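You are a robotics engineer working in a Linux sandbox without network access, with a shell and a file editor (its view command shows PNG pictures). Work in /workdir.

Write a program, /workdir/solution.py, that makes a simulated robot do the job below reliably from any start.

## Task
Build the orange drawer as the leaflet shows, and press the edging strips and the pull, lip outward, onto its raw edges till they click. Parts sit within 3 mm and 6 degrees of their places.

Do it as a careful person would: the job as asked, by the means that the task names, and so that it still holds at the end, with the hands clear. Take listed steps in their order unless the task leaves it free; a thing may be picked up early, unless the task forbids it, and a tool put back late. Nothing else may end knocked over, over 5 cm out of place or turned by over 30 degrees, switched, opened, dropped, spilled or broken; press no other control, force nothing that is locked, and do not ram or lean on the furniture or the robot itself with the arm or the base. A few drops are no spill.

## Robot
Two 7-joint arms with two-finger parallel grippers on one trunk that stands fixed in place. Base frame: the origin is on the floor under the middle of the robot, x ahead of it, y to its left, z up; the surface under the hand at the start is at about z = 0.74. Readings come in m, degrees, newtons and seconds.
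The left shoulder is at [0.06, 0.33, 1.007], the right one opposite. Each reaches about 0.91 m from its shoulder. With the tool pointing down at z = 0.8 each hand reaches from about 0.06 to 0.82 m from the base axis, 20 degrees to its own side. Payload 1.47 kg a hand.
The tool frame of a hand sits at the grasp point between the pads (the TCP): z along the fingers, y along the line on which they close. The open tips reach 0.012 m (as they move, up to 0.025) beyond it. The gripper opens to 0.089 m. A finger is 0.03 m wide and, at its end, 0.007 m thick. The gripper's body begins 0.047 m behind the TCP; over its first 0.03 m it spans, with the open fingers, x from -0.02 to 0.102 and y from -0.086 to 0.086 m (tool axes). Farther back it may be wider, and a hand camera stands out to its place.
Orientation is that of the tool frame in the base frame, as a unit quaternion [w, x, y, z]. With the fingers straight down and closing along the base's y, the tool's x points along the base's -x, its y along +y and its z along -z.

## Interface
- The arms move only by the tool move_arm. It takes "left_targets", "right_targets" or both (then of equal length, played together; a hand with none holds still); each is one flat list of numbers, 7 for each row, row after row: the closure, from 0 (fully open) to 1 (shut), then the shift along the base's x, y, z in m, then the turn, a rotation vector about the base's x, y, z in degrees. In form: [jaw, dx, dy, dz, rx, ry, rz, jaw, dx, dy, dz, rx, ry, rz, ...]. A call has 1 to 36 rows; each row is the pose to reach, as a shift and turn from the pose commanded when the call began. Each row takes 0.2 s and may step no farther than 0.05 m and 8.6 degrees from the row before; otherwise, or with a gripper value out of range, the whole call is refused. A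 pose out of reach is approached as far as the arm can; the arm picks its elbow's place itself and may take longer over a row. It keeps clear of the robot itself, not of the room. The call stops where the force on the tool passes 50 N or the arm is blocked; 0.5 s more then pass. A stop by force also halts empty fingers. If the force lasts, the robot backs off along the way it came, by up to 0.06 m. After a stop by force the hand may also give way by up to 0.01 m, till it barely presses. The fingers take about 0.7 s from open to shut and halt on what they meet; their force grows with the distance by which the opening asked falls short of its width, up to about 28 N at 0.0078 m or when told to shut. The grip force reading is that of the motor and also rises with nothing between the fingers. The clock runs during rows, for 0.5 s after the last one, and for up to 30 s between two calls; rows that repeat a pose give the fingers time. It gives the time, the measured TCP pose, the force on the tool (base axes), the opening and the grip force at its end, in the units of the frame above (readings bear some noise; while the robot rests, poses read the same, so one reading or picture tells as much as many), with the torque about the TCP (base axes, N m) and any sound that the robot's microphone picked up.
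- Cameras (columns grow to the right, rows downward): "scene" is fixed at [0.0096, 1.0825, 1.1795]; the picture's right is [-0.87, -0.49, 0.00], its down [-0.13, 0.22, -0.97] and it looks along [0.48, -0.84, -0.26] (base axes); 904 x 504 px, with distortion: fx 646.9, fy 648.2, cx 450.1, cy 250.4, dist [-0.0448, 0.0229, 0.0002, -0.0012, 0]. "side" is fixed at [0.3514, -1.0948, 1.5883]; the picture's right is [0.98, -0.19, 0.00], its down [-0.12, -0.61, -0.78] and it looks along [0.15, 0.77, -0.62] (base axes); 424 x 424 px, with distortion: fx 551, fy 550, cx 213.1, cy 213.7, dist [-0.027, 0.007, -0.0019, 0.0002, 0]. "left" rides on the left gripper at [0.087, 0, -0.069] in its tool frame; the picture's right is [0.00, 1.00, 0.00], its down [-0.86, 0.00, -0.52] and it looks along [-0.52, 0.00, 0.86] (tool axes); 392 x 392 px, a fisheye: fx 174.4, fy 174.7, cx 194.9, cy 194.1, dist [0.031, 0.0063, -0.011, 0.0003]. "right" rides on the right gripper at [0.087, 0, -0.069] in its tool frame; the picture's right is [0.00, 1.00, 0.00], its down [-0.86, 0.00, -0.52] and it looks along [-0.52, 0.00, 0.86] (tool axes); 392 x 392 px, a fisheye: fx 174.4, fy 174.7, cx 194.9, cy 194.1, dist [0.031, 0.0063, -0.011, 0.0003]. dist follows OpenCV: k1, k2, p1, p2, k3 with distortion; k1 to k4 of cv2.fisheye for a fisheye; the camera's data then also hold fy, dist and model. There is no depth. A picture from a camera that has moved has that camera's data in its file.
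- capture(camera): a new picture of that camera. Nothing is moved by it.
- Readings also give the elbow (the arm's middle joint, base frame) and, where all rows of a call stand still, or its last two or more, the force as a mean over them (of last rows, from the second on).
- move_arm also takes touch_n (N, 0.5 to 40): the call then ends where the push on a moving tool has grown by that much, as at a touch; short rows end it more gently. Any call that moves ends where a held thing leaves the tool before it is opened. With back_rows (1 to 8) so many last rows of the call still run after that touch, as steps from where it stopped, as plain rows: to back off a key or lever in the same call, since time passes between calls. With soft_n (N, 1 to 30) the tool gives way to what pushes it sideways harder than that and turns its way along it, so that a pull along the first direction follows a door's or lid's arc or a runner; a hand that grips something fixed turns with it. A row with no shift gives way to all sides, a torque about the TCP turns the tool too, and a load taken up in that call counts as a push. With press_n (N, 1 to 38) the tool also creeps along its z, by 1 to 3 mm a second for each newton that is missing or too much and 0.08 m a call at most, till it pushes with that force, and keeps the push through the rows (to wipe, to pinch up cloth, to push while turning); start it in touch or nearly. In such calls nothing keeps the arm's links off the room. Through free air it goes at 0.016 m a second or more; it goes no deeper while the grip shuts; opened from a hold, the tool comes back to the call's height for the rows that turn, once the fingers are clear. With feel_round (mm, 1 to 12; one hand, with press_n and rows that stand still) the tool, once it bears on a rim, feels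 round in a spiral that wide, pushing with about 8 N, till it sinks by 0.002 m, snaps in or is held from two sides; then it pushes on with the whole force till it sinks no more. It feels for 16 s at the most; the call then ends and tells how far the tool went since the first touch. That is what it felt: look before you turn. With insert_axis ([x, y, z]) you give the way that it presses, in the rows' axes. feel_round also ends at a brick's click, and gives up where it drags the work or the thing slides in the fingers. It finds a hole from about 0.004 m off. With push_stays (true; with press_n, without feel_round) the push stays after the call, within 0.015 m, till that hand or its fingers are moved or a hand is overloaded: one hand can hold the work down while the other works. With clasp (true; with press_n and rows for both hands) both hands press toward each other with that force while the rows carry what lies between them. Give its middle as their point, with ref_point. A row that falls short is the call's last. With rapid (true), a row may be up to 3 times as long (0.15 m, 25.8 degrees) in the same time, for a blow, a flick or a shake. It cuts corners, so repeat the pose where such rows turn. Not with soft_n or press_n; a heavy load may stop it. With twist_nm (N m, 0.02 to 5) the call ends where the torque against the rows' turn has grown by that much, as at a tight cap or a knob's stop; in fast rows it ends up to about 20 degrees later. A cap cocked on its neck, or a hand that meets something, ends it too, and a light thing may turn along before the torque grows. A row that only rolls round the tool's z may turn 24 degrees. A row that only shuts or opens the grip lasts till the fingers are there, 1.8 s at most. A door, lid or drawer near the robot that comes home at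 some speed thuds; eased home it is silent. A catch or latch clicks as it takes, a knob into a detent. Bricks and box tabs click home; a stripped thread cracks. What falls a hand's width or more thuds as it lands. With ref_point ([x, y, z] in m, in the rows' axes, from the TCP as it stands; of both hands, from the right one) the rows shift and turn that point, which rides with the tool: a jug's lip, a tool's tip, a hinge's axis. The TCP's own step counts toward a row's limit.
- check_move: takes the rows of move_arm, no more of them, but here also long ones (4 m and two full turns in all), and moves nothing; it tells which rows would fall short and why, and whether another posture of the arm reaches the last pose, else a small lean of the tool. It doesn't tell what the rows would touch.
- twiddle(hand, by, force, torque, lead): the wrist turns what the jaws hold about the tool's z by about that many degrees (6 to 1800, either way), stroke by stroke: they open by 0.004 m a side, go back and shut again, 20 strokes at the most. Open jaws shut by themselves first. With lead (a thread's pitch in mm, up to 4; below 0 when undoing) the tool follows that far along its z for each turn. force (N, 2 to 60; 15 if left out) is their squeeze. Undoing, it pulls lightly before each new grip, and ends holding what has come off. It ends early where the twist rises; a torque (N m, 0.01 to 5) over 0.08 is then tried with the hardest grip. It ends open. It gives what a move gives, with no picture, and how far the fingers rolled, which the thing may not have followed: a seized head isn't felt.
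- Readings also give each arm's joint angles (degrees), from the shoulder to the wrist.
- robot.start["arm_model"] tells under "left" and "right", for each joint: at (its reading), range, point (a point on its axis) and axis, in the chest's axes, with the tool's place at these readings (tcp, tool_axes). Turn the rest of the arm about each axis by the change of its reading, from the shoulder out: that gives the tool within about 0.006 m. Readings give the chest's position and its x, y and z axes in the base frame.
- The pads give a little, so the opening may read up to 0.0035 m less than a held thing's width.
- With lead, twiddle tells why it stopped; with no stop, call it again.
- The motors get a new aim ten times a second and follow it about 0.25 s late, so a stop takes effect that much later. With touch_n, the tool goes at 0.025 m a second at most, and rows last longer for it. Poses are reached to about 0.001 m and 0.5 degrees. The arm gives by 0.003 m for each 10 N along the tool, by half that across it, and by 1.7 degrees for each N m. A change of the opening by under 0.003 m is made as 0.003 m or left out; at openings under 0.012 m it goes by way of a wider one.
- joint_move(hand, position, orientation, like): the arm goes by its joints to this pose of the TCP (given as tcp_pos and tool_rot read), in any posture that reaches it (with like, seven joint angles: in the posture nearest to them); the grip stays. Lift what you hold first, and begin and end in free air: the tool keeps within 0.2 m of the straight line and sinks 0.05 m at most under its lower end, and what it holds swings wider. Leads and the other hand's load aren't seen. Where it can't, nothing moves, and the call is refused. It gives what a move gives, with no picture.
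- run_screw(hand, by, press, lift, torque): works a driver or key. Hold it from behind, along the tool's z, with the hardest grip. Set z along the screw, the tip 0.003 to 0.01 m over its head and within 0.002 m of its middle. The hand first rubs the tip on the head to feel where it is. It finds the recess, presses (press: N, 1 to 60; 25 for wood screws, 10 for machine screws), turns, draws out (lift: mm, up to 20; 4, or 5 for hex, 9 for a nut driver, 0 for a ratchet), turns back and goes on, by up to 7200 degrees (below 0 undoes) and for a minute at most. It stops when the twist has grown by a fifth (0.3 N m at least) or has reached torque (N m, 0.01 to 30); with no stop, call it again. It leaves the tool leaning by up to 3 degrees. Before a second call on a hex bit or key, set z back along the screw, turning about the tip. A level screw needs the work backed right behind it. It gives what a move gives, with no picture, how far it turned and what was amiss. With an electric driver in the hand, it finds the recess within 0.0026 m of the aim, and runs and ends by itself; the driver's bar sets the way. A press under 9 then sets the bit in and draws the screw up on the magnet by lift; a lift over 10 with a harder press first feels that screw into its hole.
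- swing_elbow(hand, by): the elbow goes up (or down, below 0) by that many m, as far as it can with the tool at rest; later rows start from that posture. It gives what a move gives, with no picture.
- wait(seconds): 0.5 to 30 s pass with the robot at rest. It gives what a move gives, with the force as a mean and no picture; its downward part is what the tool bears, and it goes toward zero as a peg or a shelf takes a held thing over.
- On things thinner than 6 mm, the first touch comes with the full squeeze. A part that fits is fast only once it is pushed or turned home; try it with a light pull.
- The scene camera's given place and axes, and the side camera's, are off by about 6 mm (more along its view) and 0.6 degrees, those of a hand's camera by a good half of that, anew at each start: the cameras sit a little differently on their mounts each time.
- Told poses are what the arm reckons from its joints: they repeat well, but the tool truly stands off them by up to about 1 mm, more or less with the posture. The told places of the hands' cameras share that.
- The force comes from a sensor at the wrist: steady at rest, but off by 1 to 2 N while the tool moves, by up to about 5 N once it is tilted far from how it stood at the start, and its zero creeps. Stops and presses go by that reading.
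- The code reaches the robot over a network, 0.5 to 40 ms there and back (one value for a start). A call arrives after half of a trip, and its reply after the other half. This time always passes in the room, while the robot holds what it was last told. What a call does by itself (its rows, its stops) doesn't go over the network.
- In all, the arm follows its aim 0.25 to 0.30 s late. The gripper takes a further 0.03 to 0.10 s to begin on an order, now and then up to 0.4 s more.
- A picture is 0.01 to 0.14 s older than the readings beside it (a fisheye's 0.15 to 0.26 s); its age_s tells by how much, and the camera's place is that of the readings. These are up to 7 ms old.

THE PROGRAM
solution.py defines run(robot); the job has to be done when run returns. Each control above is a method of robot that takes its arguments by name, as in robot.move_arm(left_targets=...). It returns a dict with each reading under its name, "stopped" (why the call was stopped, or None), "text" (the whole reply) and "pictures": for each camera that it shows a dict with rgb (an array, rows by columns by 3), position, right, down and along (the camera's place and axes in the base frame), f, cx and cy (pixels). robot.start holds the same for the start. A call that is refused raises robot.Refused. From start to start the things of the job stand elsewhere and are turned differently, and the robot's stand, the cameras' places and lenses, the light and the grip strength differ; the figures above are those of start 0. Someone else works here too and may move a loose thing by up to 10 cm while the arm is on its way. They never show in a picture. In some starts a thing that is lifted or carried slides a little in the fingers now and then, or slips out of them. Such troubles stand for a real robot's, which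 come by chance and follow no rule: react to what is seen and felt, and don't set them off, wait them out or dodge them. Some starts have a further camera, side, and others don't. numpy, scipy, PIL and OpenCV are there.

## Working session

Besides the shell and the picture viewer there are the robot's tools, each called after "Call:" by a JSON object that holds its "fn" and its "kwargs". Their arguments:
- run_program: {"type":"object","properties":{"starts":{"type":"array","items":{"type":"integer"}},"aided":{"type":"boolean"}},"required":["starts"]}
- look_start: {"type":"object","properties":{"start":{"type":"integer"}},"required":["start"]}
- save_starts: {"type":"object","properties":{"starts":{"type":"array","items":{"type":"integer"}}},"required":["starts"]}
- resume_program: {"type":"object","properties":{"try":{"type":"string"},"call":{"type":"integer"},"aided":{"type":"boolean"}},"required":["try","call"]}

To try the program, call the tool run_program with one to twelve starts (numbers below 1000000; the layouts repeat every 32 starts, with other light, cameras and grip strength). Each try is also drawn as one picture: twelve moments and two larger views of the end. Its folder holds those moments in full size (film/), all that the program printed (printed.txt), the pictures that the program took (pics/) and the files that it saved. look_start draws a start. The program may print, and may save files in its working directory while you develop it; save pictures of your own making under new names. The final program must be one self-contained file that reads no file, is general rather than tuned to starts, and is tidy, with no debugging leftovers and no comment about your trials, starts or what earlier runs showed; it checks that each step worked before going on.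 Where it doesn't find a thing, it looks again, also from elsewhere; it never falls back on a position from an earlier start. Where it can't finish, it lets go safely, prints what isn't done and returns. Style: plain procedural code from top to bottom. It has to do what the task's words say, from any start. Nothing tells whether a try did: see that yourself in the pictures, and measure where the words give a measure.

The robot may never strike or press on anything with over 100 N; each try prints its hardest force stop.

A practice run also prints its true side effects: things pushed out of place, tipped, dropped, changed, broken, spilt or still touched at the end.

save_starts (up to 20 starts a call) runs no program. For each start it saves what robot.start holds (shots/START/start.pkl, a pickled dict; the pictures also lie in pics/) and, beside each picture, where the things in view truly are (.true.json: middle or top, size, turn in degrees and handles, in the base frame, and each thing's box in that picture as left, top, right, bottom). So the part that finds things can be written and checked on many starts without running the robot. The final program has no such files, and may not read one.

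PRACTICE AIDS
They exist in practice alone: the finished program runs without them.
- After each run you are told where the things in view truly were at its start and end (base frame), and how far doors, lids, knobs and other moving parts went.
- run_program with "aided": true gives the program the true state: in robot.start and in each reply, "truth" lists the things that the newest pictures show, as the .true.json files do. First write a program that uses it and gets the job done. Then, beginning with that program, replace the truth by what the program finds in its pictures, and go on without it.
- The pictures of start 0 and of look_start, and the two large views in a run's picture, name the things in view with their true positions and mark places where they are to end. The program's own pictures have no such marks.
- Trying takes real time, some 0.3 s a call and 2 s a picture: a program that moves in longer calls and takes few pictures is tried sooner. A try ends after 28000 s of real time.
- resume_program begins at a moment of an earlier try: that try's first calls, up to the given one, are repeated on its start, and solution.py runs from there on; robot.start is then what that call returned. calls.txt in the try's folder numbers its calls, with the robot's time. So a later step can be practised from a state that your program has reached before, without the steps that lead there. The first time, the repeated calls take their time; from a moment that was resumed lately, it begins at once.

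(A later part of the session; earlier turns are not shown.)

Call:
{"fn": "run_program", "kwargs": {"starts": [18,16], "aided": true}}

```text
start 18: the program ran to its end; ended at 87 s after 83 calls; force stops 0; side effects: none; picture: runs/007_start18/film.png
truly, at the start (base frame, m): drawer bottom middle [0.384, 0.097, 0.753], turned -52.0 degrees; orange drawer front middle [0.48, 0.415, 0.775], turned -90.0 degrees; long drawer back middle [0.425, 0.415, 0.771], turned -90.0 degrees; slotted drawer side middle [0.571, 0.202, 0.765], turned 93.0 degrees; slotted drawer side middle [0.552, 0.454, 0.765], turned 71.0 degrees; long divider middle [0.499, -0.165, 0.765], turned -90.0 degrees; long divider middle [0.538, -0.165, 0.765], turned -90.0 degrees; short divider middle [0.382, -0.165, 0.765], turned -90.0 degrees; short divider middle [0.421, -0.151, 0.765], turned -90.0 degrees; short divider middle [0.46, -0.165, 0.765], turned -90.0 degrees; short edging strip middle [0.207, -0.127, 0.747], turned -83.0 degrees; short edging strip middle [0.304, -0.165, 0.761], turned -90.0 degrees; long edging strip middle [0.343, -0.165, 0.761], turned -90.0 degrees; edge pull strip middle [0.259, 0.415, 0.761], turned -90.0 degrees; leaflet middle [0.754, 0.112, 0.873], turned -96.0 degrees
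truly, at the end (base frame, m): drawer bottom middle [0.384, 0.097, 0.753], turned -52.0 degrees; orange drawer front middle [0.48, 0.415, 0.775], turned -90.0 degrees; long drawer back middle [0.425, 0.415, 0.771], turned -90.0 degrees; slotted drawer side middle [0.571, 0.202, 0.765], turned 93.0 degrees; slotted drawer side middle [0.552, 0.454, 0.765], turned 71.0 degrees; long divider middle [0.499, -0.165, 0.765], turned -90.0 degrees; long divider middle [0.538, -0.165, 0.765], turned -90.0 degrees; short divider middle [0.382, -0.165, 0.765], turned -90.0 degrees; short divider middle [0.421, -0.151, 0.765], turned -90.0 degrees; short divider middle [0.46, -0.165, 0.765], turned -90.0 degrees; short edging strip middle [0.207, -0.127, 0.747], turned -83.0 degrees; short edging strip middle [0.304, -0.165, 0.761], turned -90.0 degrees; long edging strip middle [0.343, -0.165, 0.761], turned -90.0 degrees; edge pull strip middle [0.259, 0.415, 0.761], turned -90.0 degrees; leaflet middle [0.754, 0.112, 0.873], turned -96.0 degrees

start 16: the program ran to its end; ended at 90 s after 83 calls; force stops 0; side effects: none; picture: runs/007_start16/film.png
truly, at the start (base frame, m): drawer bottom middle [0.505, 0.058, 0.753], turned -9.0 degrees; orange drawer front middle [0.58, 0.365, 0.775], turned -90.0 degrees; long drawer back middle [0.635, 0.288, 0.765], turned 85.0 degrees; slotted drawer side middle [0.47, 0.365, 0.771], turned -90.0 degrees; slotted drawer side middle [0.415, 0.365, 0.771], turned -90.0 degrees; long divider middle [0.599, -0.215, 0.765], turned -90.0 degrees; long divider middle [0.638, -0.215, 0.765], turned -90.0 degrees; short divider middle [0.482, -0.215, 0.765], turned -90.0 degrees; short divider middle [0.521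, -0.215, 0.765], turned -90.0 degrees; short divider middle [0.56, -0.215, 0.765], turned -90.0 degrees; short edging strip middle [0.317, 0.001, 0.747], turned 98.0 degrees; short edging strip middle [0.404, -0.215, 0.761], turned -90.0 degrees; long edging strip middle [0.413, -0.312, 0.747], turned -1.0 degrees; edge pull strip middle [0.359, 0.365, 0.761], turned -90.0 degrees; leaflet middle [0.784, 0.164, 0.873], turned -95.0 degrees
truly, at the end (base frame, m): drawer bottom middle [0.505, 0.058, 0.753], turned -9.0 degrees; orange drawer front middle [0.58, 0.365, 0.775], turned -90.0 degrees; long drawer back middle [0.635, 0.288, 0.765], turned 85.0 degrees; slotted drawer side middle [0.47, 0.365, 0.771], turned -90.0 degrees; slotted drawer side middle [0.415, 0.365, 0.771], turned -90.0 degrees; long divider middle [0.599, -0.215, 0.765], turned -90.0 degrees; long divider middle [0.638, -0.215, 0.765], turned -90.0 degrees; short divider middle [0.482, -0.215, 0.765], turned -90.0 degrees; short divider middle [0.521, -0.215, 0.765], turned -90.0 degrees; short divider middle [0.56, -0.215, 0.765], turned -90.0 degrees; short edging strip middle [0.317, 0.001, 0.747], turned 98.0 degrees; short edging strip middle [0.404, -0.215, 0.761], turned -90.0 degrees; long edging strip middle [0.413, -0.312, 0.747], turned -1.0 degrees; edge pull strip middle [0.359, 0.365, 0.761], turned -90.0 degrees; leaflet middle [0.784, 0.164, 0.873], turned -95.0 degrees
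```

```bash
cd /workdir; ls runs; grep -h -e wall -e real runs/00[78]*/log.txt; cat runs/007*/log.txt | sed 's/  */ /g'
```

```text
003_start18
004_start18
005_start18
006_start18
007_start16
007_start18
[0 p-1] wall 1798072970.81
[83 p-1] wall 1798073044.93
[83 p-1] real time 74.17 cpu 0.55
[0 p-1] wall 1798072967.11
[83 p-1] wall 1798073043.19
[83 p-1] real time 76.13 cpu 0.61
[0 p-1] wall 1798072970.81
[2 p-1] arrive [0. 0. 0. 0. 0. 0.] err [-1. -0.1 -0.1 0.32 0.17 0.17] [155.8, -15.7, -124.7, 116.6, -16.0, 55.6, 59.5]
[3 p-1] wait [0. 0. 0. 0. 0. 0.] err [-1. -0.1 -0.1 0.32 0.17 0.17] [155.8, -15.7, -124.7, 116.6, -16.0, 55.6, 59.5]
[4 p-1] wait [0. 0. 0. 0. 0. 0.] err [-1. -0.1 -0.1 0.32 0.17 0.17] [155.8, -15.7, -124.7, 116.6, -16.0, 55.6, 59.5]
[5 p-1] wait [0. 0. 0. 0. 0. 0.] err [-1. -0.1 -0.1 0.32 0.17 0.17] [155.8, -15.7, -124.7, 116.6, -16.0, 55.6, 59.5]
[6 p-1] zero [0. 0. 0. 0. 0. 0.] err [-1. -0.1 -0.1 0.32 0.17 0.17] [155.8, -15.7, -124.7, 116.6, -16.0, 55.6, 59.5]
[7 p-1] zero [0. 0. 0. 0. 0. 0.] err [-1. 0. -0.1 0.32 0.17 0.17] [155.8, -15.7, -124.7, 116.6, -16.0, 55.6, 59.5]
[8 p-1] step [0.2 0. 0. 0. 0. 0. ] err [-1.2 -0.1 -0.1 0.32 0.17 0.17] [155.8, -15.7, -124.7, 116.6, -16.0, 55.6, 59.5]
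[9 p-1] step [0.4 0. 0. 0. 0. 0. ] err [0.4 0.1 0.4 0.32 0.17 0.17] [155.9, -16.0, -124.8, 116.3, -16.2, 55.7, 59.5]
[10 p-1] step [0.6 0. 0. 0. 0. 0. ] err [0.2 0.1 0.3 0.32 0.17 0.17] [155.9, -16.0, -124.8, 116.4, -16.2, 55.7, 59.5]
[11 p-1] step [0.8 0. 0. 0. 0. 0. ] err [0. 0.1 0.3 0.32 0.17 0.17] [155.9, -16.0, -124.8, 116.4, -16.2, 55.7, 59.5]
[12 p-1] step [1. 0. 0. 0. 0. 0.] err [-0.2 0.1 0.3 0.32 0.17 0.17] [155.9, -16.0, -124.8, 116.4, -16.2, 55.7, 59.5]
[13 p-1] step [1.2 0. 0. 0. 0. 0. ] err [-0.4 0.1 0.3 0.32 0.17 0.17] [155.9, -16.0, -124.8, 116.4, -16.2, 55.7, 59.5]
[14 p-1] step [1. 0. 0. 0. 0. 0.] err [-0.2 0.1 0.3 0.32 0.17 0.17] [155.9, -16.0, -124.8, 116.4, -16.2, 55.7, 59.5]
[15 p-1] step [0.8 0. 0. 0. 0. 0. ] err [0. 0.1 0.3 0.32 0.17 0.17] [155.9, -16.0, -124.8, 116.4, -16.2, 55.7, 59.5]
[16 p-1] step [0.6 0. 0. 0. 0. 0. ] err [0.2 0.1 0.3 0.32 0.17 0.17] [155.9, -16.0, -124.8, 116.4, -16.2, 55.7, 59.5]
[17 p-1] step [0.4 0. 0. 0. 0. 0. ] err [0.4 0.1 0.3 0.32 0.17 0.17] [155.9, -16.0, -124.8, 116.4, -16.2, 55.7, 59.5]
[18 p-1] step [0.2 0. 0. 0. 0. 0. ] err [0.6 0.1 0.3 0.32 0.17 0.17] [155.9, -16.0, -124.8, 116.4, -16.2, 55.7, 59.5]
[19 p-1] step [0. 0. 0. 0. 0. 0.] err [-1. -0.2 0.1 0.32 0.17 0.15] [155.7, -15.7, -124.6, 116.7, -16.0, 55.6, 59.5]
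[20 p-1] step [0. 0.2 0. 0. 0. 0. ] err [-0.8 -0.3 0.1 0.32 0.17 0.17] [155.7, -15.7, -124.6, 116.6, -16.0, 55.6, 59.5]
[21 p-1] step [0. 0.4 0. 0. 0. 0. ] err [-0.1 0.3 0.1 0.32 0.17 0.17] [155.6, -15.8, -124.7, 116.6, -16.0, 55.6, 59.4]
[22 p-1] step [0. 0.6 0. 0. 0. 0. ] err [-0.1 0.1 0.1 0.32 0.17 0.17] [155.6, -15.8, -124.6, 116.6, -16.0, 55.6, 59.4]
[23 p-1] step [0. 0.8 0. 0. 0. 0. ] err [-0.1 -0.1 0.1 0.32 0.17 0.17] [155.6, -15.8, -124.6, 116.6, -16.0, 55.6, 59.4]
[24 p-1] step [0. 1. 0. 0. 0. 0.] err [-0.1 -0.4 0.1 0.32 0.17 0.17] [155.6, -15.8, -124.6, 116.6, -16.0, 55.6, 59.4]
[25 p-1] step [0. 1.2 0. 0. 0. 0. ] err [-0.1 -0.5 0.1 0.32 0.17 0.17] [155.6, -15.8, -124.6, 116.6, -16.0, 55.6, 59.4]
[26 p-1] step [0. 1. 0. 0. 0. 0.] err [-0.1 -0.4 0.1 0.32 0.17 0.17] [155.6, -15.8, -124.6, 116.6, -16.0, 55.6, 59.4]
[27 p-1] step [0. 0.8 0. 0. 0. 0. ] err [-0.1 -0.1 0.1 0.32 0.17 0.17] [155.6, -15.8, -124.6, 116.6, -16.0, 55.6, 59.4]
[28 p-1] step [0. 0.6 0. 0. 0. 0. ] err [-0.1 -0. 0.1 0.32 0.17 0.17] [155.6, -15.8, -124.6, 116.6, -16.0, 55.6, 59.4]
[29 p-1] step [0. 0.4 0. 0. 0. 0. ] err [-0.1 0.3 0.1 0.32 0.17 0.17] [155.6, -15.8, -124.6, 116.6, -16.0, 55.6, 59.4]
[30 p-1] step [0. 0.2 0. 0. 0. 0. ] err [-0.1 0.4 0.1 0.32 0.17 0.17] [155.6, -15.8, -124.6, 116.6, -16.0, 55.6, 59.4]
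[31 p-1] step [0. 0. 0. 0. 0. 0.] err [-0.8 -0.3 0.1 0.32 0.17 0.17] [155.7, -15.8, -124.6, 116.6, -16.0, 55.6, 59.5]
[32 p-1] step [0. 0. 0. 0. 0. 0.1] err [-0.8 -0.3 0. 0.32 0.17 0.07] [155.7, -15.8, -124.6, 116.6, -16.0, 55.6, 59.5]
[33 p-1] step [0. 0. 0. 0. 0. 0.2] err [-0.8 -0.3 0. 0.32 0.17 -0.03] [155.7, -15.8, -124.6, 116.6, -16.0, 55.6, 59.5]
[34 p-1] step [0. 0. 0. 0. 0. 0.3] err [-0.8 -0.3 0. 0.32 0.17 -0.13] [155.7, -15.8, -124.6, 116.6, -16.0, 55.6, 59.5]
[35 p-1] step [0. 0. 0. 0. 0. 0.4] err [-0.8 -0.3 0. 0.32 0.17 -0.23] [155.7, -15.8, -124.6, 116.6, -16.0, 55.6, 59.5]
[36 p-1] step [0. 0. 0. 0. 0. 0.5] err [-0.8 -0.2 0. 0.34 0.06 0.23] [155.7, -15.7, -124.6, 116.6, -16.0, 55.6, 60.0]
[37 p-1] step [0. 0. 0. 0. 0. 0.6] err [-0.8 -0.3 0. 0.34 0.06 0.13] [155.7, -15.7, -124.6, 116.6, -16.0, 55.6, 60.0]
[38 p-1] step [0. 0. 0. 0. 0. 0.7] err [-0.8 -0.3 0. 0.34 0.06 0.03] [155.7, -15.7, -124.6, 116.6, -16.0, 55.6, 60.0]
[39 p-1] step [0. 0. 0. 0. 0. 0.8] err [-0.8 -0.3 0. 0.34 0.06 -0.07] [155.7, -15.7, -124.6, 116.6, -16.0, 55.6, 60.0]
[40 p-1] step [0. 0. 0. 0. 0. 0.7] err [-0.8 -0.3 0. 0.34 0.06 0.03] [155.7, -15.7, -124.6, 116.6, -16.0, 55.6, 60.0]
[41 p-1] step [0. 0. 0. 0. 0. 0.6] err [-0.8 -0.3 0. 0.34 0.06 0.13] [155.7, -15.7, -124.6, 116.6, -16.0, 55.6, 60.0]
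[42 p-1] step [0. 0. 0. 0. 0. 0.5] err [-0.8 -0.3 0. 0.34 0.06 0.23] [155.7, -15.7, -124.6, 116.6, -16.0, 55.6, 60.0]
[43 p-1] step [0. 0. 0. 0. 0. 0.4] err [-0.8 -0.3 0. 0.34 0.06 0.33] [155.7, -15.7, -124.6, 116.6, -16.0, 55.6, 60.0]
[44 p-1] step [0. 0. 0. 0. 0. 0.3] err [-0.8 -0.3 0. 0.34 0.06 0.43] [155.7, -15.7, -124.6, 116.6, -16.0, 55.6, 60.0]
[45 p-1] step [0. 0. 0. 0. 0. 0.2] err [-0.8 -0.3 0.1 0.34 0.06 -0.05] [155.6, -15.8, -124.5, 116.6, -16.1, 55.6, 59.5]
[46 p-1] step [0. 0. 0. 0. 0. 0.1] err [-0.8 -0.3 0. 0.34 0.06 0.18] [155.6, -15.8, -124.5, 116.6, -16.1, 55.6, 59.5]
[47 p-1] step [0. 0. 0. 0. 0. 0.] err [-0.8 -0.3 0. 0.34 0.06 0.28] [155.6, -15.8, -124.5, 116.6, -16.1, 55.6, 59.5]
[48 p-1] step [0. 0. 0. 0.1 0. 0. ] err [-0.8 -0.3 0. 0.24 0.06 0.28] [155.6, -15.8, -124.5, 116.6, -16.1, 55.6, 59.5]
[49 p-1] step [0. 0. 0. 0.2 0. 0. ] err [-0.8 -0.3 0. 0.14 0.06 0.28] [155.6, -15.8, -124.5, 116.6, -16.1, 55.6, 59.5]
[50 p-1] step [0. 0. 0. 0.3 0. 0. ] err [-0.8 -0.3 0. 0.04 0.06 0.28] [155.6, -15.8, -124.5, 116.6, -16.1, 55.6, 59.5]
[51 p-1] step [0. 0. 0. 0.4 0. 0. ] err [-0.8 -0.3 0. -0.06 0.06 0.28] [155.6, -15.8, -124.5, 116.6, -16.1, 55.6, 59.5]
[52 p-1] step [0. 0. 0. 0.5 0. 0. ] err [-0.8 -0.3 0. -0.16 0.06 0.28] [155.6, -15.8, -124.5, 116.6, -16.1, 55.6, 59.5]
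[53 p-1] step [0. 0. 0. 0.6 0. 0. ] err [-0.8 -0.3 0. -0.26 0.06 0.28] [155.6, -15.8, -124.5, 116.6, -16.1, 55.6, 59.5]
[54 p-1] step [0. 0. 0. 0.5 0. 0. ] err [-0.8 -0.3 0. -0.16 0.06 0.28] [155.6, -15.8, -124.5, 116.6, -16.1, 55.6, 59.5]
[55 p-1] step [0. 0. 0. 0.4 0. 0. ] err [-0.8 -0.3 0. -0.06 0.06 0.28] [155.6, -15.8, -124.5, 116.6, -16.1, 55.6, 59.5]
[56 p-1] step [0. 0. 0. 0.3 0. 0. ] err [-0.8 -0.3 0. 0.04 0.06 0.28] [155.6, -15.8, -124.5, 116.6, -16.1, 55.6, 59.5]
[57 p-1] step [0. 0. 0. 0.2 0. 0. ] err [-0.8 -0.3 0. 0.14 0.06 0.28] [155.6, -15.8, -124.5, 116.6, -16.1, 55.6, 59.5]
[58 p-1] step [0. 0. 0. 0.1 0. 0. ] err [-0.8 -0.3 0. 0.24 0.06 0.28] [155.6, -15.8, -124.5, 116.6, -16.1, 55.6, 59.5]
[59 p-1] step [0. 0. 0. 0. 0. 0.] err [-0.8 -0.3 0. 0.34 0.06 0.28] [155.6, -15.8, -124.5, 116.6, -16.1, 55.6, 59.5]
[60 p-1] step [ 0. 0. -1. 0. 0. 0.] err [-0.8 -0.2 -0.1 0.34 0.06 0.28] [155.7, -15.9, -124.6, 116.7, -16.2, 55.5, 59.6]
[61 p-1] step [ 0. 0. -2. 0. 0. 0.] err [-0.7 -0.1 -0. 0.34 0.06 0.28] [155.7, -16.0, -124.6, 116.8, -16.3, 55.3, 59.7]
[62 p-1] step [ 0. 0. -3. 0. 0. 0.] err [-0.8 -0.1 -0.1 0.34 0.06 0.28] [155.7, -16.1, -124.6, 116.9, -16.5, 55.2, 59.8]
[63 p-1] step [ 0. 0. -4. 0. 0. 0.] err [-0.2 -0.6 -0.3 0.34 0.06 0.28] [156.0, -16.5, -124.8, 116.7, -16.8, 55.1, 60.1]
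[64 p-1] step [ 0. 0. -5. 0. 0. 0.] err [-0.7 -0.3 -0.1 0.34 0.06 0.28] [155.8, -16.4, -124.7, 117.0, -16.8, 54.9, 60.0]
[65 p-1] step [ 0. 0. -6. 0. 0. 0.] err [-0.8 -0.2 -0.3 0.34 0.06 0.28] [155.9, -16.5, -124.7, 117.1, -16.9, 54.8, 60.1]
[66 p-1] step [ 0. 0. -7. 0. 0. 0.] err [ 0.2 -0.9 -0.2 0.34 0.06 0.28] [156.1, -16.9, -124.9, 116.9, -17.3, 54.7, 60.4]
[67 p-1] step [ 0. 0. -8. 0. 0. 0.] err [ 0.1 -0.6 -0.2 0.34 0.06 0.28] [156.1, -17.0, -124.9, 117.0, -17.4, 54.6, 60.5]
[68 p-1] step [0. 0. 0. 0. 0. 0.] err [-0.3 -0.4 0.3 0.34 0.06 0.15] [155.3, -16.0, -124.1, 116.6, -16.4, 55.6, 59.8]
[69 p-1] updown [0. 0. 0. 0. 0. 0.] err [-0.4 0.1 -0.3 0.34 0.06 0.28] [154.9, -16.2, -123.7, 116.6, -16.6, 55.7, 59.9]
[70 p-1] updown [0. 0. 0. 0. 0. 0.] err [ 0.1 -0.3 0.1 0.34 0.06 0.28] [154.6, -16.5, -123.3, 116.4, -16.9, 55.8, 60.1]
[71 p-1] updown [0.3 0. 0. 0. 0. 0. ] err [-0.6 -0.3 0.1 0.34 0.06 0.28] [154.2, -16.6, -122.9, 116.5, -17.1, 55.8, 60.3]
[72 p-1] updown [0.3 0.3 0. 0. 0. 0. ] err [-0. -0. 0. 0.34 0.06 0.15] [153.9, -16.8, -122.6, 116.4, -17.4, 55.9, 60.3]
[73 p-1] updown [0. 0. 0. 0. 0. 0.] err [-0.3 -0.3 0.1 0.34 0.06 0.15] [153.6, -16.9, -122.2, 116.4, -17.5, 55.9, 60.6]
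[74 p-1] oneway [0. 0. 0. 0. 0. 0.] err [-0.2 -0.4 -0.1 0.15 -0.21 0.04] [153.2, -16.8, -121.8, 116.7, -17.7, 55.6, 60.6]
[75 p-1] oneway [0. 0. 0. 0. 0. 0.] err [0.2 0.1 0.2 0.23 0.04 0.15] [154.6, -16.3, -123.4, 116.5, -16.7, 55.6, 59.9]
[76 p-1] oneway [0.3 0. 0. 0. 0. 0.2] err [ 0.3 -0.3 0.2 0.32 0.17 -0.16] [154.4, -16.6, -123.1, 116.3, -17.1, 55.8, 60.1]
[77 p-1] oneway [0.3 0.3 0. 0. 0. 0.1] err [-0. -0.3 -0.1 0.23 0.04 0.05] [154.0, -16.6, -122.8, 116.5, -17.1, 55.7, 60.3]
[78 p-1] oneway [0. 0. 0. 0. 0. 0.] err [-0.2 -0.3 0. 0.23 0.04 0.04] [153.8, -16.7, -122.4, 116.5, -17.3, 55.7, 60.3]
[79 p-1] dither [0. 0. 0. 0. 0. 0.] err [-0.1 0.1 0.1 0.13 -0.09 0.04] [153.2, -16.7, -121.9, 116.7, -17.4, 55.6, 60.3]
[80 p-1] dither [0. 0. 0. 0. 0. 0.] err [-0.5 -0.2 0.2 0.13 -0.09 0.17] [154.5, -16.1, -123.3, 116.7, -16.5, 55.5, 59.9]
[81 p-1] dither [0.3 0. 0. 0. 0. 0.2] err [0.4 0.1 0.3 0.21 0.15 0.19] [154.1, -16.7, -122.9, 116.4, -17.0, 55.8, 60.3]
[82 p-1] dither [0.3 0.3 0. 0. 0. 0.1] err [ 0.3 0.2 0.4 0.04 -0.23 0.07] [153.3, -16.4, -122.1, 116.8, -17.0, 55.3, 60.1]
[83 p-1] dither [0. 0. 0. 0. 0. 0.] err [-0.3 0.5 -0.1 0.23 0.04 0.15] [153.0, -16.8, -121.7, 116.7, -17.5, 55.7, 60.3]
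[83 p-1] wall 1798073044.93
[83 p-1] real time 74.17 cpu 0.55
[0 p-1] wall 1798072967.11
[2 p-1] arrive [0. 0. 0. 0. 0. 0.] err [ 0.1 0.3 -0.5 0.21 0.15 0.04] [92.1, 25.2, -71.1, 115.7, 27.9, 59.1, 27.5]
[3 p-1] wait [0. 0. 0. 0. 0. 0.] err [-0.1 0.1 -0.4 0.21 0.15 -0.08] [92.1, 25.1, -71.1, 115.7, 27.9, 59.1, 27.4]
[4 p-1] wait [0. 0. 0. 0. 0. 0.] err [-0.1 0.1 -0.4 0.21 0.15 -0.08] [92.1, 25.1, -71.1, 115.7, 27.9, 59.1, 27.4]
[5 p-1] wait [0. 0. 0. 0. 0. 0.] err [-0.1 0.1 -0.5 0.21 0.15 -0.08] [92.1, 25.1, -71.1, 115.7, 27.9, 59.1, 27.4]
[6 p-1] zero [0. 0. 0. 0. 0. 0.] err [-0.1 0.1 -0.5 0.21 0.15 -0.08] [92.1, 25.1, -71.1, 115.7, 27.9, 59.1, 27.4]
[7 p-1] zero [0. 0. 0. 0. 0. 0.] err [-0.1 0.1 -0.5 0.21 0.15 -0.08] [92.1, 25.1, -71.1, 115.7, 27.9, 59.1, 27.4]
[8 p-1] step [0.2 0. 0. 0. 0. 0. ] err [-0.3 0.1 -0.4 0.21 0.15 -0.08] [92.1, 25.1, -71.1, 115.7, 27.9, 59.1, 27.4]
[9 p-1] step [0.4 0. 0. 0. 0. 0. ] err [-0.5 0.1 -0.5 0.21 0.15 -0.08] [92.1, 25.1, -71.1, 115.7, 27.9, 59.1, 27.4]
[10 p-1] step [0.6 0. 0. 0. 0. 0. ] err [-0.7 0.1 -0.4 0.21 0.15 -0.08] [92.1, 25.1, -71.1, 115.7, 27.9, 59.1, 27.4]
[11 p-1] step [0.8 0. 0. 0. 0. 0. ] err [-0.9 0.1 -0.5 0.21 0.15 -0.08] [92.1, 25.1, -71.1, 115.7, 27.9, 59.1, 27.4]
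[12 p-1] step [1. 0. 0. 0. 0. 0.] err [ 0.2 -0.3 -0.3 0.21 0.15 -0.08] [91.8, 25.3, -70.9, 115.5, 28.0, 59.2, 27.3]
[13 p-1] step [1.2 0. 0. 0. 0. 0. ] err [-0.1 -0.3 -0.3 0.21 0.15 -0.08] [91.8, 25.3, -70.9, 115.5, 28.0, 59.2, 27.4]
[14 p-1] step [1. 0. 0. 0. 0. 0.] err [ 0.1 -0.3 -0.3 0.21 0.15 -0.08] [91.8, 25.3, -70.9, 115.5, 28.0, 59.2, 27.4]
[15 p-1] step [0.8 0. 0. 0. 0. 0. ] err [ 0.3 -0.3 -0.3 0.21 0.15 -0.08] [91.8, 25.3, -70.9, 115.5, 28.0, 59.2, 27.4]
[16 p-1] step [0.6 0. 0. 0. 0. 0. ] err [ 0.5 -0.3 -0.3 0.21 0.15 -0.08] [91.8, 25.3, -70.9, 115.5, 28.0, 59.2, 27.4]
[17 p-1] step [0.4 0. 0. 0. 0. 0. ] err [-0.4 0.2 -0.3 0.21 0.15 -0.08] [92.1, 25.1, -71.1, 115.7, 27.8, 59.1, 27.4]
[18 p-1] step [0.2 0. 0. 0. 0. 0. ] err [-0.1 0.2 -0.4 0.21 0.15 -0.08] [92.1, 25.1, -71.1, 115.7, 27.9, 59.1, 27.4]
[19 p-1] step [0. 0. 0. 0. 0. 0.] err [ 0.1 0.2 -0.4 0.21 0.15 -0.08] [92.1, 25.1, -71.1, 115.7, 27.9, 59.1, 27.4]
[20 p-1] step [0. 0.2 0. 0. 0. 0. ] err [ 0.1 -0. -0.4 0.21 0.15 -0.08] [92.1, 25.1, -71.1, 115.7, 27.9, 59.1, 27.4]
[21 p-1] step [0. 0.4 0. 0. 0. 0. ] err [ 0.1 -0.2 -0.3 0.21 0.15 -0.08] [92.1, 25.1, -71.1, 115.7, 27.9, 59.1, 27.4]
[22 p-1] step [0. 0.6 0. 0. 0. 0. ] err [-0. -0.4 -0.4 0.21 0.15 -0.08] [92.1, 25.1, -71.1, 115.7, 27.9, 59.1, 27.4]
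[23 p-1] step [0. 0.8 0. 0. 0. 0. ] err [ 0.1 -0.6 -0.4 0.21 0.15 -0.08] [92.1, 25.1, -71.1, 115.7, 27.9, 59.1, 27.4]
[24 p-1] step [0. 1. 0. 0. 0. 0.] err [-0.4 0.5 -0.4 0.21 0.15 -0.08] [92.3, 24.9, -71.3, 116.0, 27.7, 58.9, 27.4]
[25 p-1] step [0. 1.2 0. 0. 0. 0. ] err [-0.3 0.3 -0.4 0.21 0.15 -0.08] [92.3, 24.9, -71.3, 116.0, 27.7, 59.0, 27.4]
[26 p-1] step [0. 1. 0. 0. 0. 0.] err [-0.3 0.5 -0.4 0.21 0.15 -0.08] [92.3, 24.9, -71.3, 116.0, 27.7, 59.0, 27.4]
[27 p-1] step [0. 0.8 0. 0. 0. 0. ] err [-0.3 0.7 -0.4 0.21 0.15 -0.08] [92.3, 24.9, -71.3, 116.0, 27.7, 59.0, 27.4]
[28 p-1] step [0. 0.6 0. 0. 0. 0. ] err [-0.3 0.9 -0.4 0.21 0.15 -0.08] [92.3, 24.9, -71.3, 116.0, 27.7, 59.0, 27.4]
[29 p-1] step [0. 0.4 0. 0. 0. 0. ] err [ 0.2 -0.1 -0.4 0.21 0.15 -0.08] [92.1, 25.1, -71.0, 115.7, 27.8, 59.1, 27.5]
[30 p-1] step [0. 0.2 0. 0. 0. 0. ] err [ 0.1 0.1 -0.5 0.21 0.15 -0.08] [92.1, 25.1, -71.0, 115.7, 27.8, 59.1, 27.5]
[31 p-1] step [0. 0. 0. 0. 0. 0.] err [ 0.2 0.3 -0.5 0.21 0.15 -0.08] [92.1, 25.1, -71.0, 115.7, 27.8, 59.1, 27.5]
[32 p-1] step [0. 0. 0. 0. 0. 0.1] err [ 0.2 0.3 -0.5 0.21 0.15 -0.18] [92.1, 25.1, -71.0, 115.7, 27.8, 59.1, 27.5]
[33 p-1] step [0. 0. 0. 0. 0. 0.2] err [ 0.2 0.2 -0.4 0.21 0.15 0.19] [92.1, 25.1, -71.1, 115.7, 27.9, 59.1, 27.9]
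[34 p-1] step [0. 0. 0. 0. 0. 0.3] err [ 0.2 0.3 -0.5 0.21 0.15 0.09] [92.1, 25.2, -71.1, 115.7, 27.9, 59.1, 27.9]
[35 p-1] step [0. 0. 0. 0. 0. 0.4] err [ 0.2 0.2 -0.4 0.21 0.15 -0.01] [92.1, 25.1, -71.1, 115.7, 27.9, 59.1, 27.9]
[36 p-1] step [0. 0. 0. 0. 0. 0.5] err [ 0.2 0.3 -0.4 0.21 0.15 -0.11] [92.1, 25.1, -71.1, 115.7, 27.9, 59.1, 27.9]
[37 p-1] step [0. 0. 0. 0. 0. 0.6] err [ 0.2 0.2 -0.4 0.21 0.15 -0.21] [92.1, 25.1, -71.1, 115.7, 27.9, 59.1, 27.9]
[38 p-1] step [0. 0. 0. 0. 0. 0.7] err [ 0.2 0.2 -0.4 0.09 0.13 0.17] [92.2, 25.2, -71.2, 115.7, 28.0, 59.1, 28.3]
[39 p-1] step [0. 0. 0. 0. 0. 0.8] err [ 0.2 0.2 -0.5 0.09 0.13 0.07] [92.2, 25.2, -71.2, 115.7, 28.0, 59.1, 28.3]
[40 p-1] step [0. 0. 0. 0. 0. 0.7] err [ 0.2 0.2 -0.4 0.09 0.13 0.17] [92.2, 25.2, -71.2, 115.7, 28.0, 59.1, 28.3]
[41 p-1] step [0. 0. 0. 0. 0. 0.6] err [ 0.2 0.2 -0.4 0.09 0.13 0.27] [92.2, 25.2, -71.2, 115.7, 28.0, 59.1, 28.3]
[42 p-1] step [0. 0. 0. 0. 0. 0.5] err [ 0.2 0.2 -0.5 0.21 0.15 -0.11] [92.1, 25.1, -71.1, 115.7, 27.9, 59.1, 27.9]
[43 p-1] step [0. 0. 0. 0. 0. 0.4] err [ 0.2 0.2 -0.4 0.21 0.15 -0.01] [92.1, 25.1, -71.1, 115.7, 27.9, 59.1, 27.9]
[44 p-1] step [0. 0. 0. 0. 0. 0.3] err [ 0.2 0.2 -0.4 0.21 0.15 0.09] [92.1, 25.1, -71.1, 115.7, 27.9, 59.1, 27.9]
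[45 p-1] step [0. 0. 0. 0. 0. 0.2] err [ 0.2 0.2 -0.4 0.21 0.15 0.19] [92.1, 25.1, -71.1, 115.7, 27.9, 59.1, 27.9]
[46 p-1] step [0. 0. 0. 0. 0. 0.1] err [ 0.2 0.2 -0.4 0.21 0.15 0.29] [92.1, 25.1, -71.1, 115.7, 27.9, 59.1, 27.9]
[47 p-1] step [0. 0. 0. 0. 0. 0.] err [ 0.2 0.2 -0.5 0.21 0.15 -0.08] [92.0, 25.0, -71.0, 115.7, 27.8, 59.0, 27.5]
[48 p-1] step [0. 0. 0. 0.1 0. 0. ] err [ 0.2 0.2 -0.4 0.11 0.15 -0.08] [92.0, 25.0, -71.0, 115.7, 27.8, 59.0, 27.5]
[49 p-1] step [0. 0. 0. 0.2 0. 0. ] err [ 0.2 0.2 -0.4 0.01 0.15 -0.08] [92.0, 25.0, -71.0, 115.7, 27.8, 59.0, 27.5]
[50 p-1] step [0. 0. 0. 0.3 0. 0. ] err [ 0.2 0.2 -0.4 -0.09 0.15 -0.08] [92.0, 25.0, -71.0, 115.7, 27.8, 59.0, 27.5]
[51 p-1] step [0. 0. 0. 0.4 0. 0. ] err [ 0.2 0.2 -0.4 -0.19 0.15 -0.08] [92.0, 25.0, -71.0, 115.7, 27.8, 59.0, 27.5]
[52 p-1] step [0. 0. 0. 0.5 0. 0. ] err [ 0.2 0.2 -0.4 0.1 -0.13 -0.08] [92.4, 25.2, -71.2, 115.7, 27.4, 58.9, 27.8]
[53 p-1] step [0. 0. 0. 0.6 0. 0. ] err [ 0.2 0.1 -0.4 -0.02 -0.01 -0.08] [92.4, 25.2, -71.2, 115.7, 27.4, 58.9, 27.8]
[54 p-1] step [0. 0. 0. 0.5 0. 0. ] err [ 0.2 0.1 -0.4 0.08 -0.01 -0.08] [92.4, 25.2, -71.2, 115.7, 27.4, 58.9, 27.8]
[55 p-1] step [0. 0. 0. 0.4 0. 0. ] err [ 0.2 0.1 -0.4 0.18 -0.01 -0.08] [92.4, 25.2, -71.2, 115.7, 27.4, 58.9, 27.8]
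[56 p-1] step [0. 0. 0. 0.3 0. 0. ] err [ 0.2 0.1 -0.4 0.28 -0.01 -0.08] [92.4, 25.2, -71.2, 115.7, 27.4, 58.9, 27.8]
[57 p-1] step [0. 0. 0. 0.2 0. 0. ] err [ 0.2 0.1 -0.4 -0.11 0.13 -0.08] [92.0, 25.0, -71.0, 115.7, 27.7, 59.0, 27.5]
[58 p-1] step [0. 0. 0. 0.1 0. 0. ] err [ 0.2 0.2 -0.4 0.11 0.15 -0.08] [92.0, 25.0, -71.0, 115.7, 27.7, 59.0, 27.5]
[59 p-1] step [0. 0. 0. 0. 0. 0.] err [ 0.2 0.2 -0.4 0.21 0.15 -0.08] [92.0, 25.0, -71.0, 115.7, 27.7, 59.0, 27.5]
[60 p-1] step [ 0. 0. -1. 0. 0. 0.] err [ 0.2 0.1 -0.5 0.21 0.15 -0.08] [91.9, 25.1, -70.8, 115.8, 27.8, 58.9, 27.5]
[61 p-1] step [ 0. 0. -2. 0. 0. 0.] err [ 0.1 0.1 -0.5 0.21 0.15 -0.08] [91.8, 25.2, -70.7, 115.9, 27.9, 58.8, 27.4]
[62 p-1] step [ 0. 0. -3. 0. 0. 0.] err [ 0.2 0.2 0.6 0.21 0.15 -0.08] [91.8, 25.2, -70.7, 115.9, 27.9, 58.7, 27.4]
[63 p-1] step [ 0. 0. -4. 0. 0. 0.] err [ 0.2 -0. -0.5 0.21 0.15 -0.08] [91.6, 25.3, -70.4, 116.0, 28.1, 58.5, 27.3]
[64 p-1] step [ 0. 0. -5. 0. 0. 0.] err [ 0.1 0.3 -0.4 0.21 0.15 -0.08] [91.5, 25.4, -70.3, 116.1, 28.2, 58.4, 27.2]
[65 p-1] step [ 0. 0. -6. 0. 0. 0.] err [ 0.1 0.3 0.6 0.21 0.15 -0.08] [91.5, 25.4, -70.3, 116.1, 28.2, 58.4, 27.2]
[66 p-1] step [ 0. 0. -7. 0. 0. 0.] err [ 0.2 -0. 0.4 0.21 0.15 -0.08] [91.4, 25.5, -70.2, 116.2, 28.3, 58.2, 27.1]
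[67 p-1] step [ 0. 0. -8. 0. 0. 0.] err [ 0.1 0.6 0.3 0.21 0.15 -0.08] [91.3, 25.5, -70.0, 116.2, 28.4, 58.1, 27.1]
[68 p-1] step [0. 0. 0. 0. 0. 0.] err [-0.2 -0. -0.4 0.09 0.13 -0.08] [92.0, 24.8, -70.9, 115.8, 27.6, 58.9, 27.6]
[69 p-1] updown [0. 0. 0. 0. 0. 0.] err [-0. 0.3 -0.2 0.21 0.15 -0.08] [91.8, 24.7, -70.6, 115.7, 27.4, 58.9, 27.8]
[70 p-1] updown [0. 0. 0. 0. 0. 0.] err [ 0.3 0.5 0. 0.21 0.15 -0.08] [91.7, 24.5, -70.5, 115.8, 27.2, 58.9, 27.9]
[71 p-1] updown [0.3 0. 0. 0. 0. 0. ] err [-0.3 -0. 0. 0.21 0.15 -0.08] [92.3, 25.1, -71.2, 115.7, 27.8, 59.1, 27.4]
[72 p-1] updown [0.3 0.3 0. 0. 0. 0. ] err [ 0.1 -0.1 0.1 0.21 0.15 -0.08] [92.0, 25.0, -71.0, 115.7, 27.7, 59.1, 27.5]
[73 p-1] updown [0. 0. 0. 0. 0. 0.] err [ 0.1 0.1 0. 0.21 0.15 -0.08] [92.0, 24.8, -70.9, 115.7, 27.5, 59.0, 27.7]
[74 p-1] oneway [0. 0. 0. 0. 0. 0.] err [-0.2 0.2 0. -0.11 -0.02 0.15] [92.2, 24.5, -70.9, 116.0, 27.5, 58.6, 27.9]
[75 p-1] oneway [0. 0. 0. 0. 0. 0.] err [-0.3 0.4 0.5 0.11 0.02 -0.19] [92.1, 24.4, -70.9, 115.9, 27.1, 58.7, 27.9]
[76 p-1] oneway [0.3 0. 0. 0. 0. 0.2] err [-0.8 0.7 -0.1 -0. 0. -0.05] [92.1, 24.3, -70.8, 116.1, 27.1, 58.5, 28.2]
[77 p-1] oneway [0.3 0.3 0. 0. 0. 0.1] err [-0.2 -0.2 -0.1 -0. -0. -0.06] [92.4, 25.1, -71.4, 115.8, 28.1, 58.9, 27.5]
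[78 p-1] oneway [0. 0. 0. 0. 0. 0.] err [-0.7 0.5 -0.1 -0.02 0.11 0.15] [92.5, 25.0, -71.4, 116.0, 27.9, 58.9, 27.7]
[79 p-1] dither [0. 0. 0. 0. 0. 0.] err [-0.6 0.7 0.1 -0.13 0.09 0.04] [92.3, 24.7, -71.2, 116.0, 27.7, 58.8, 27.6]
[80 p-1] dither [0. 0. 0. 0. 0. 0.] err [ 0.3 0.5 -0.2 -0.02 0.11 0.15] [91.9, 24.7, -70.8, 115.8, 27.6, 58.8, 27.8]
[81 p-1] dither [0.3 0. 0. 0. 0. 0.2] err [ 0.3 -0. 0.2 -0.04 0.23 0.19] [91.7, 24.6, -70.6, 115.7, 27.5, 58.9, 28.2]
[82 p-1] dither [0.3 0.3 0. 0. 0. 0.1] err [ 0.2 0.2 0.3 -0.23 -0.04 -0.06] [92.4, 25.0, -71.5, 115.9, 28.1, 58.9, 27.4]
[83 p-1] dither [0. 0. 0. 0. 0. 0.] err [-0.3 0.2 0.1 0.02 -0.11 0.04] [92.7, 24.9, -71.5, 116.1, 27.8, 58.6, 27.6]
[83 p-1] wall 1798073043.19
[83 p-1] real time 76.13 cpu 0.61
```

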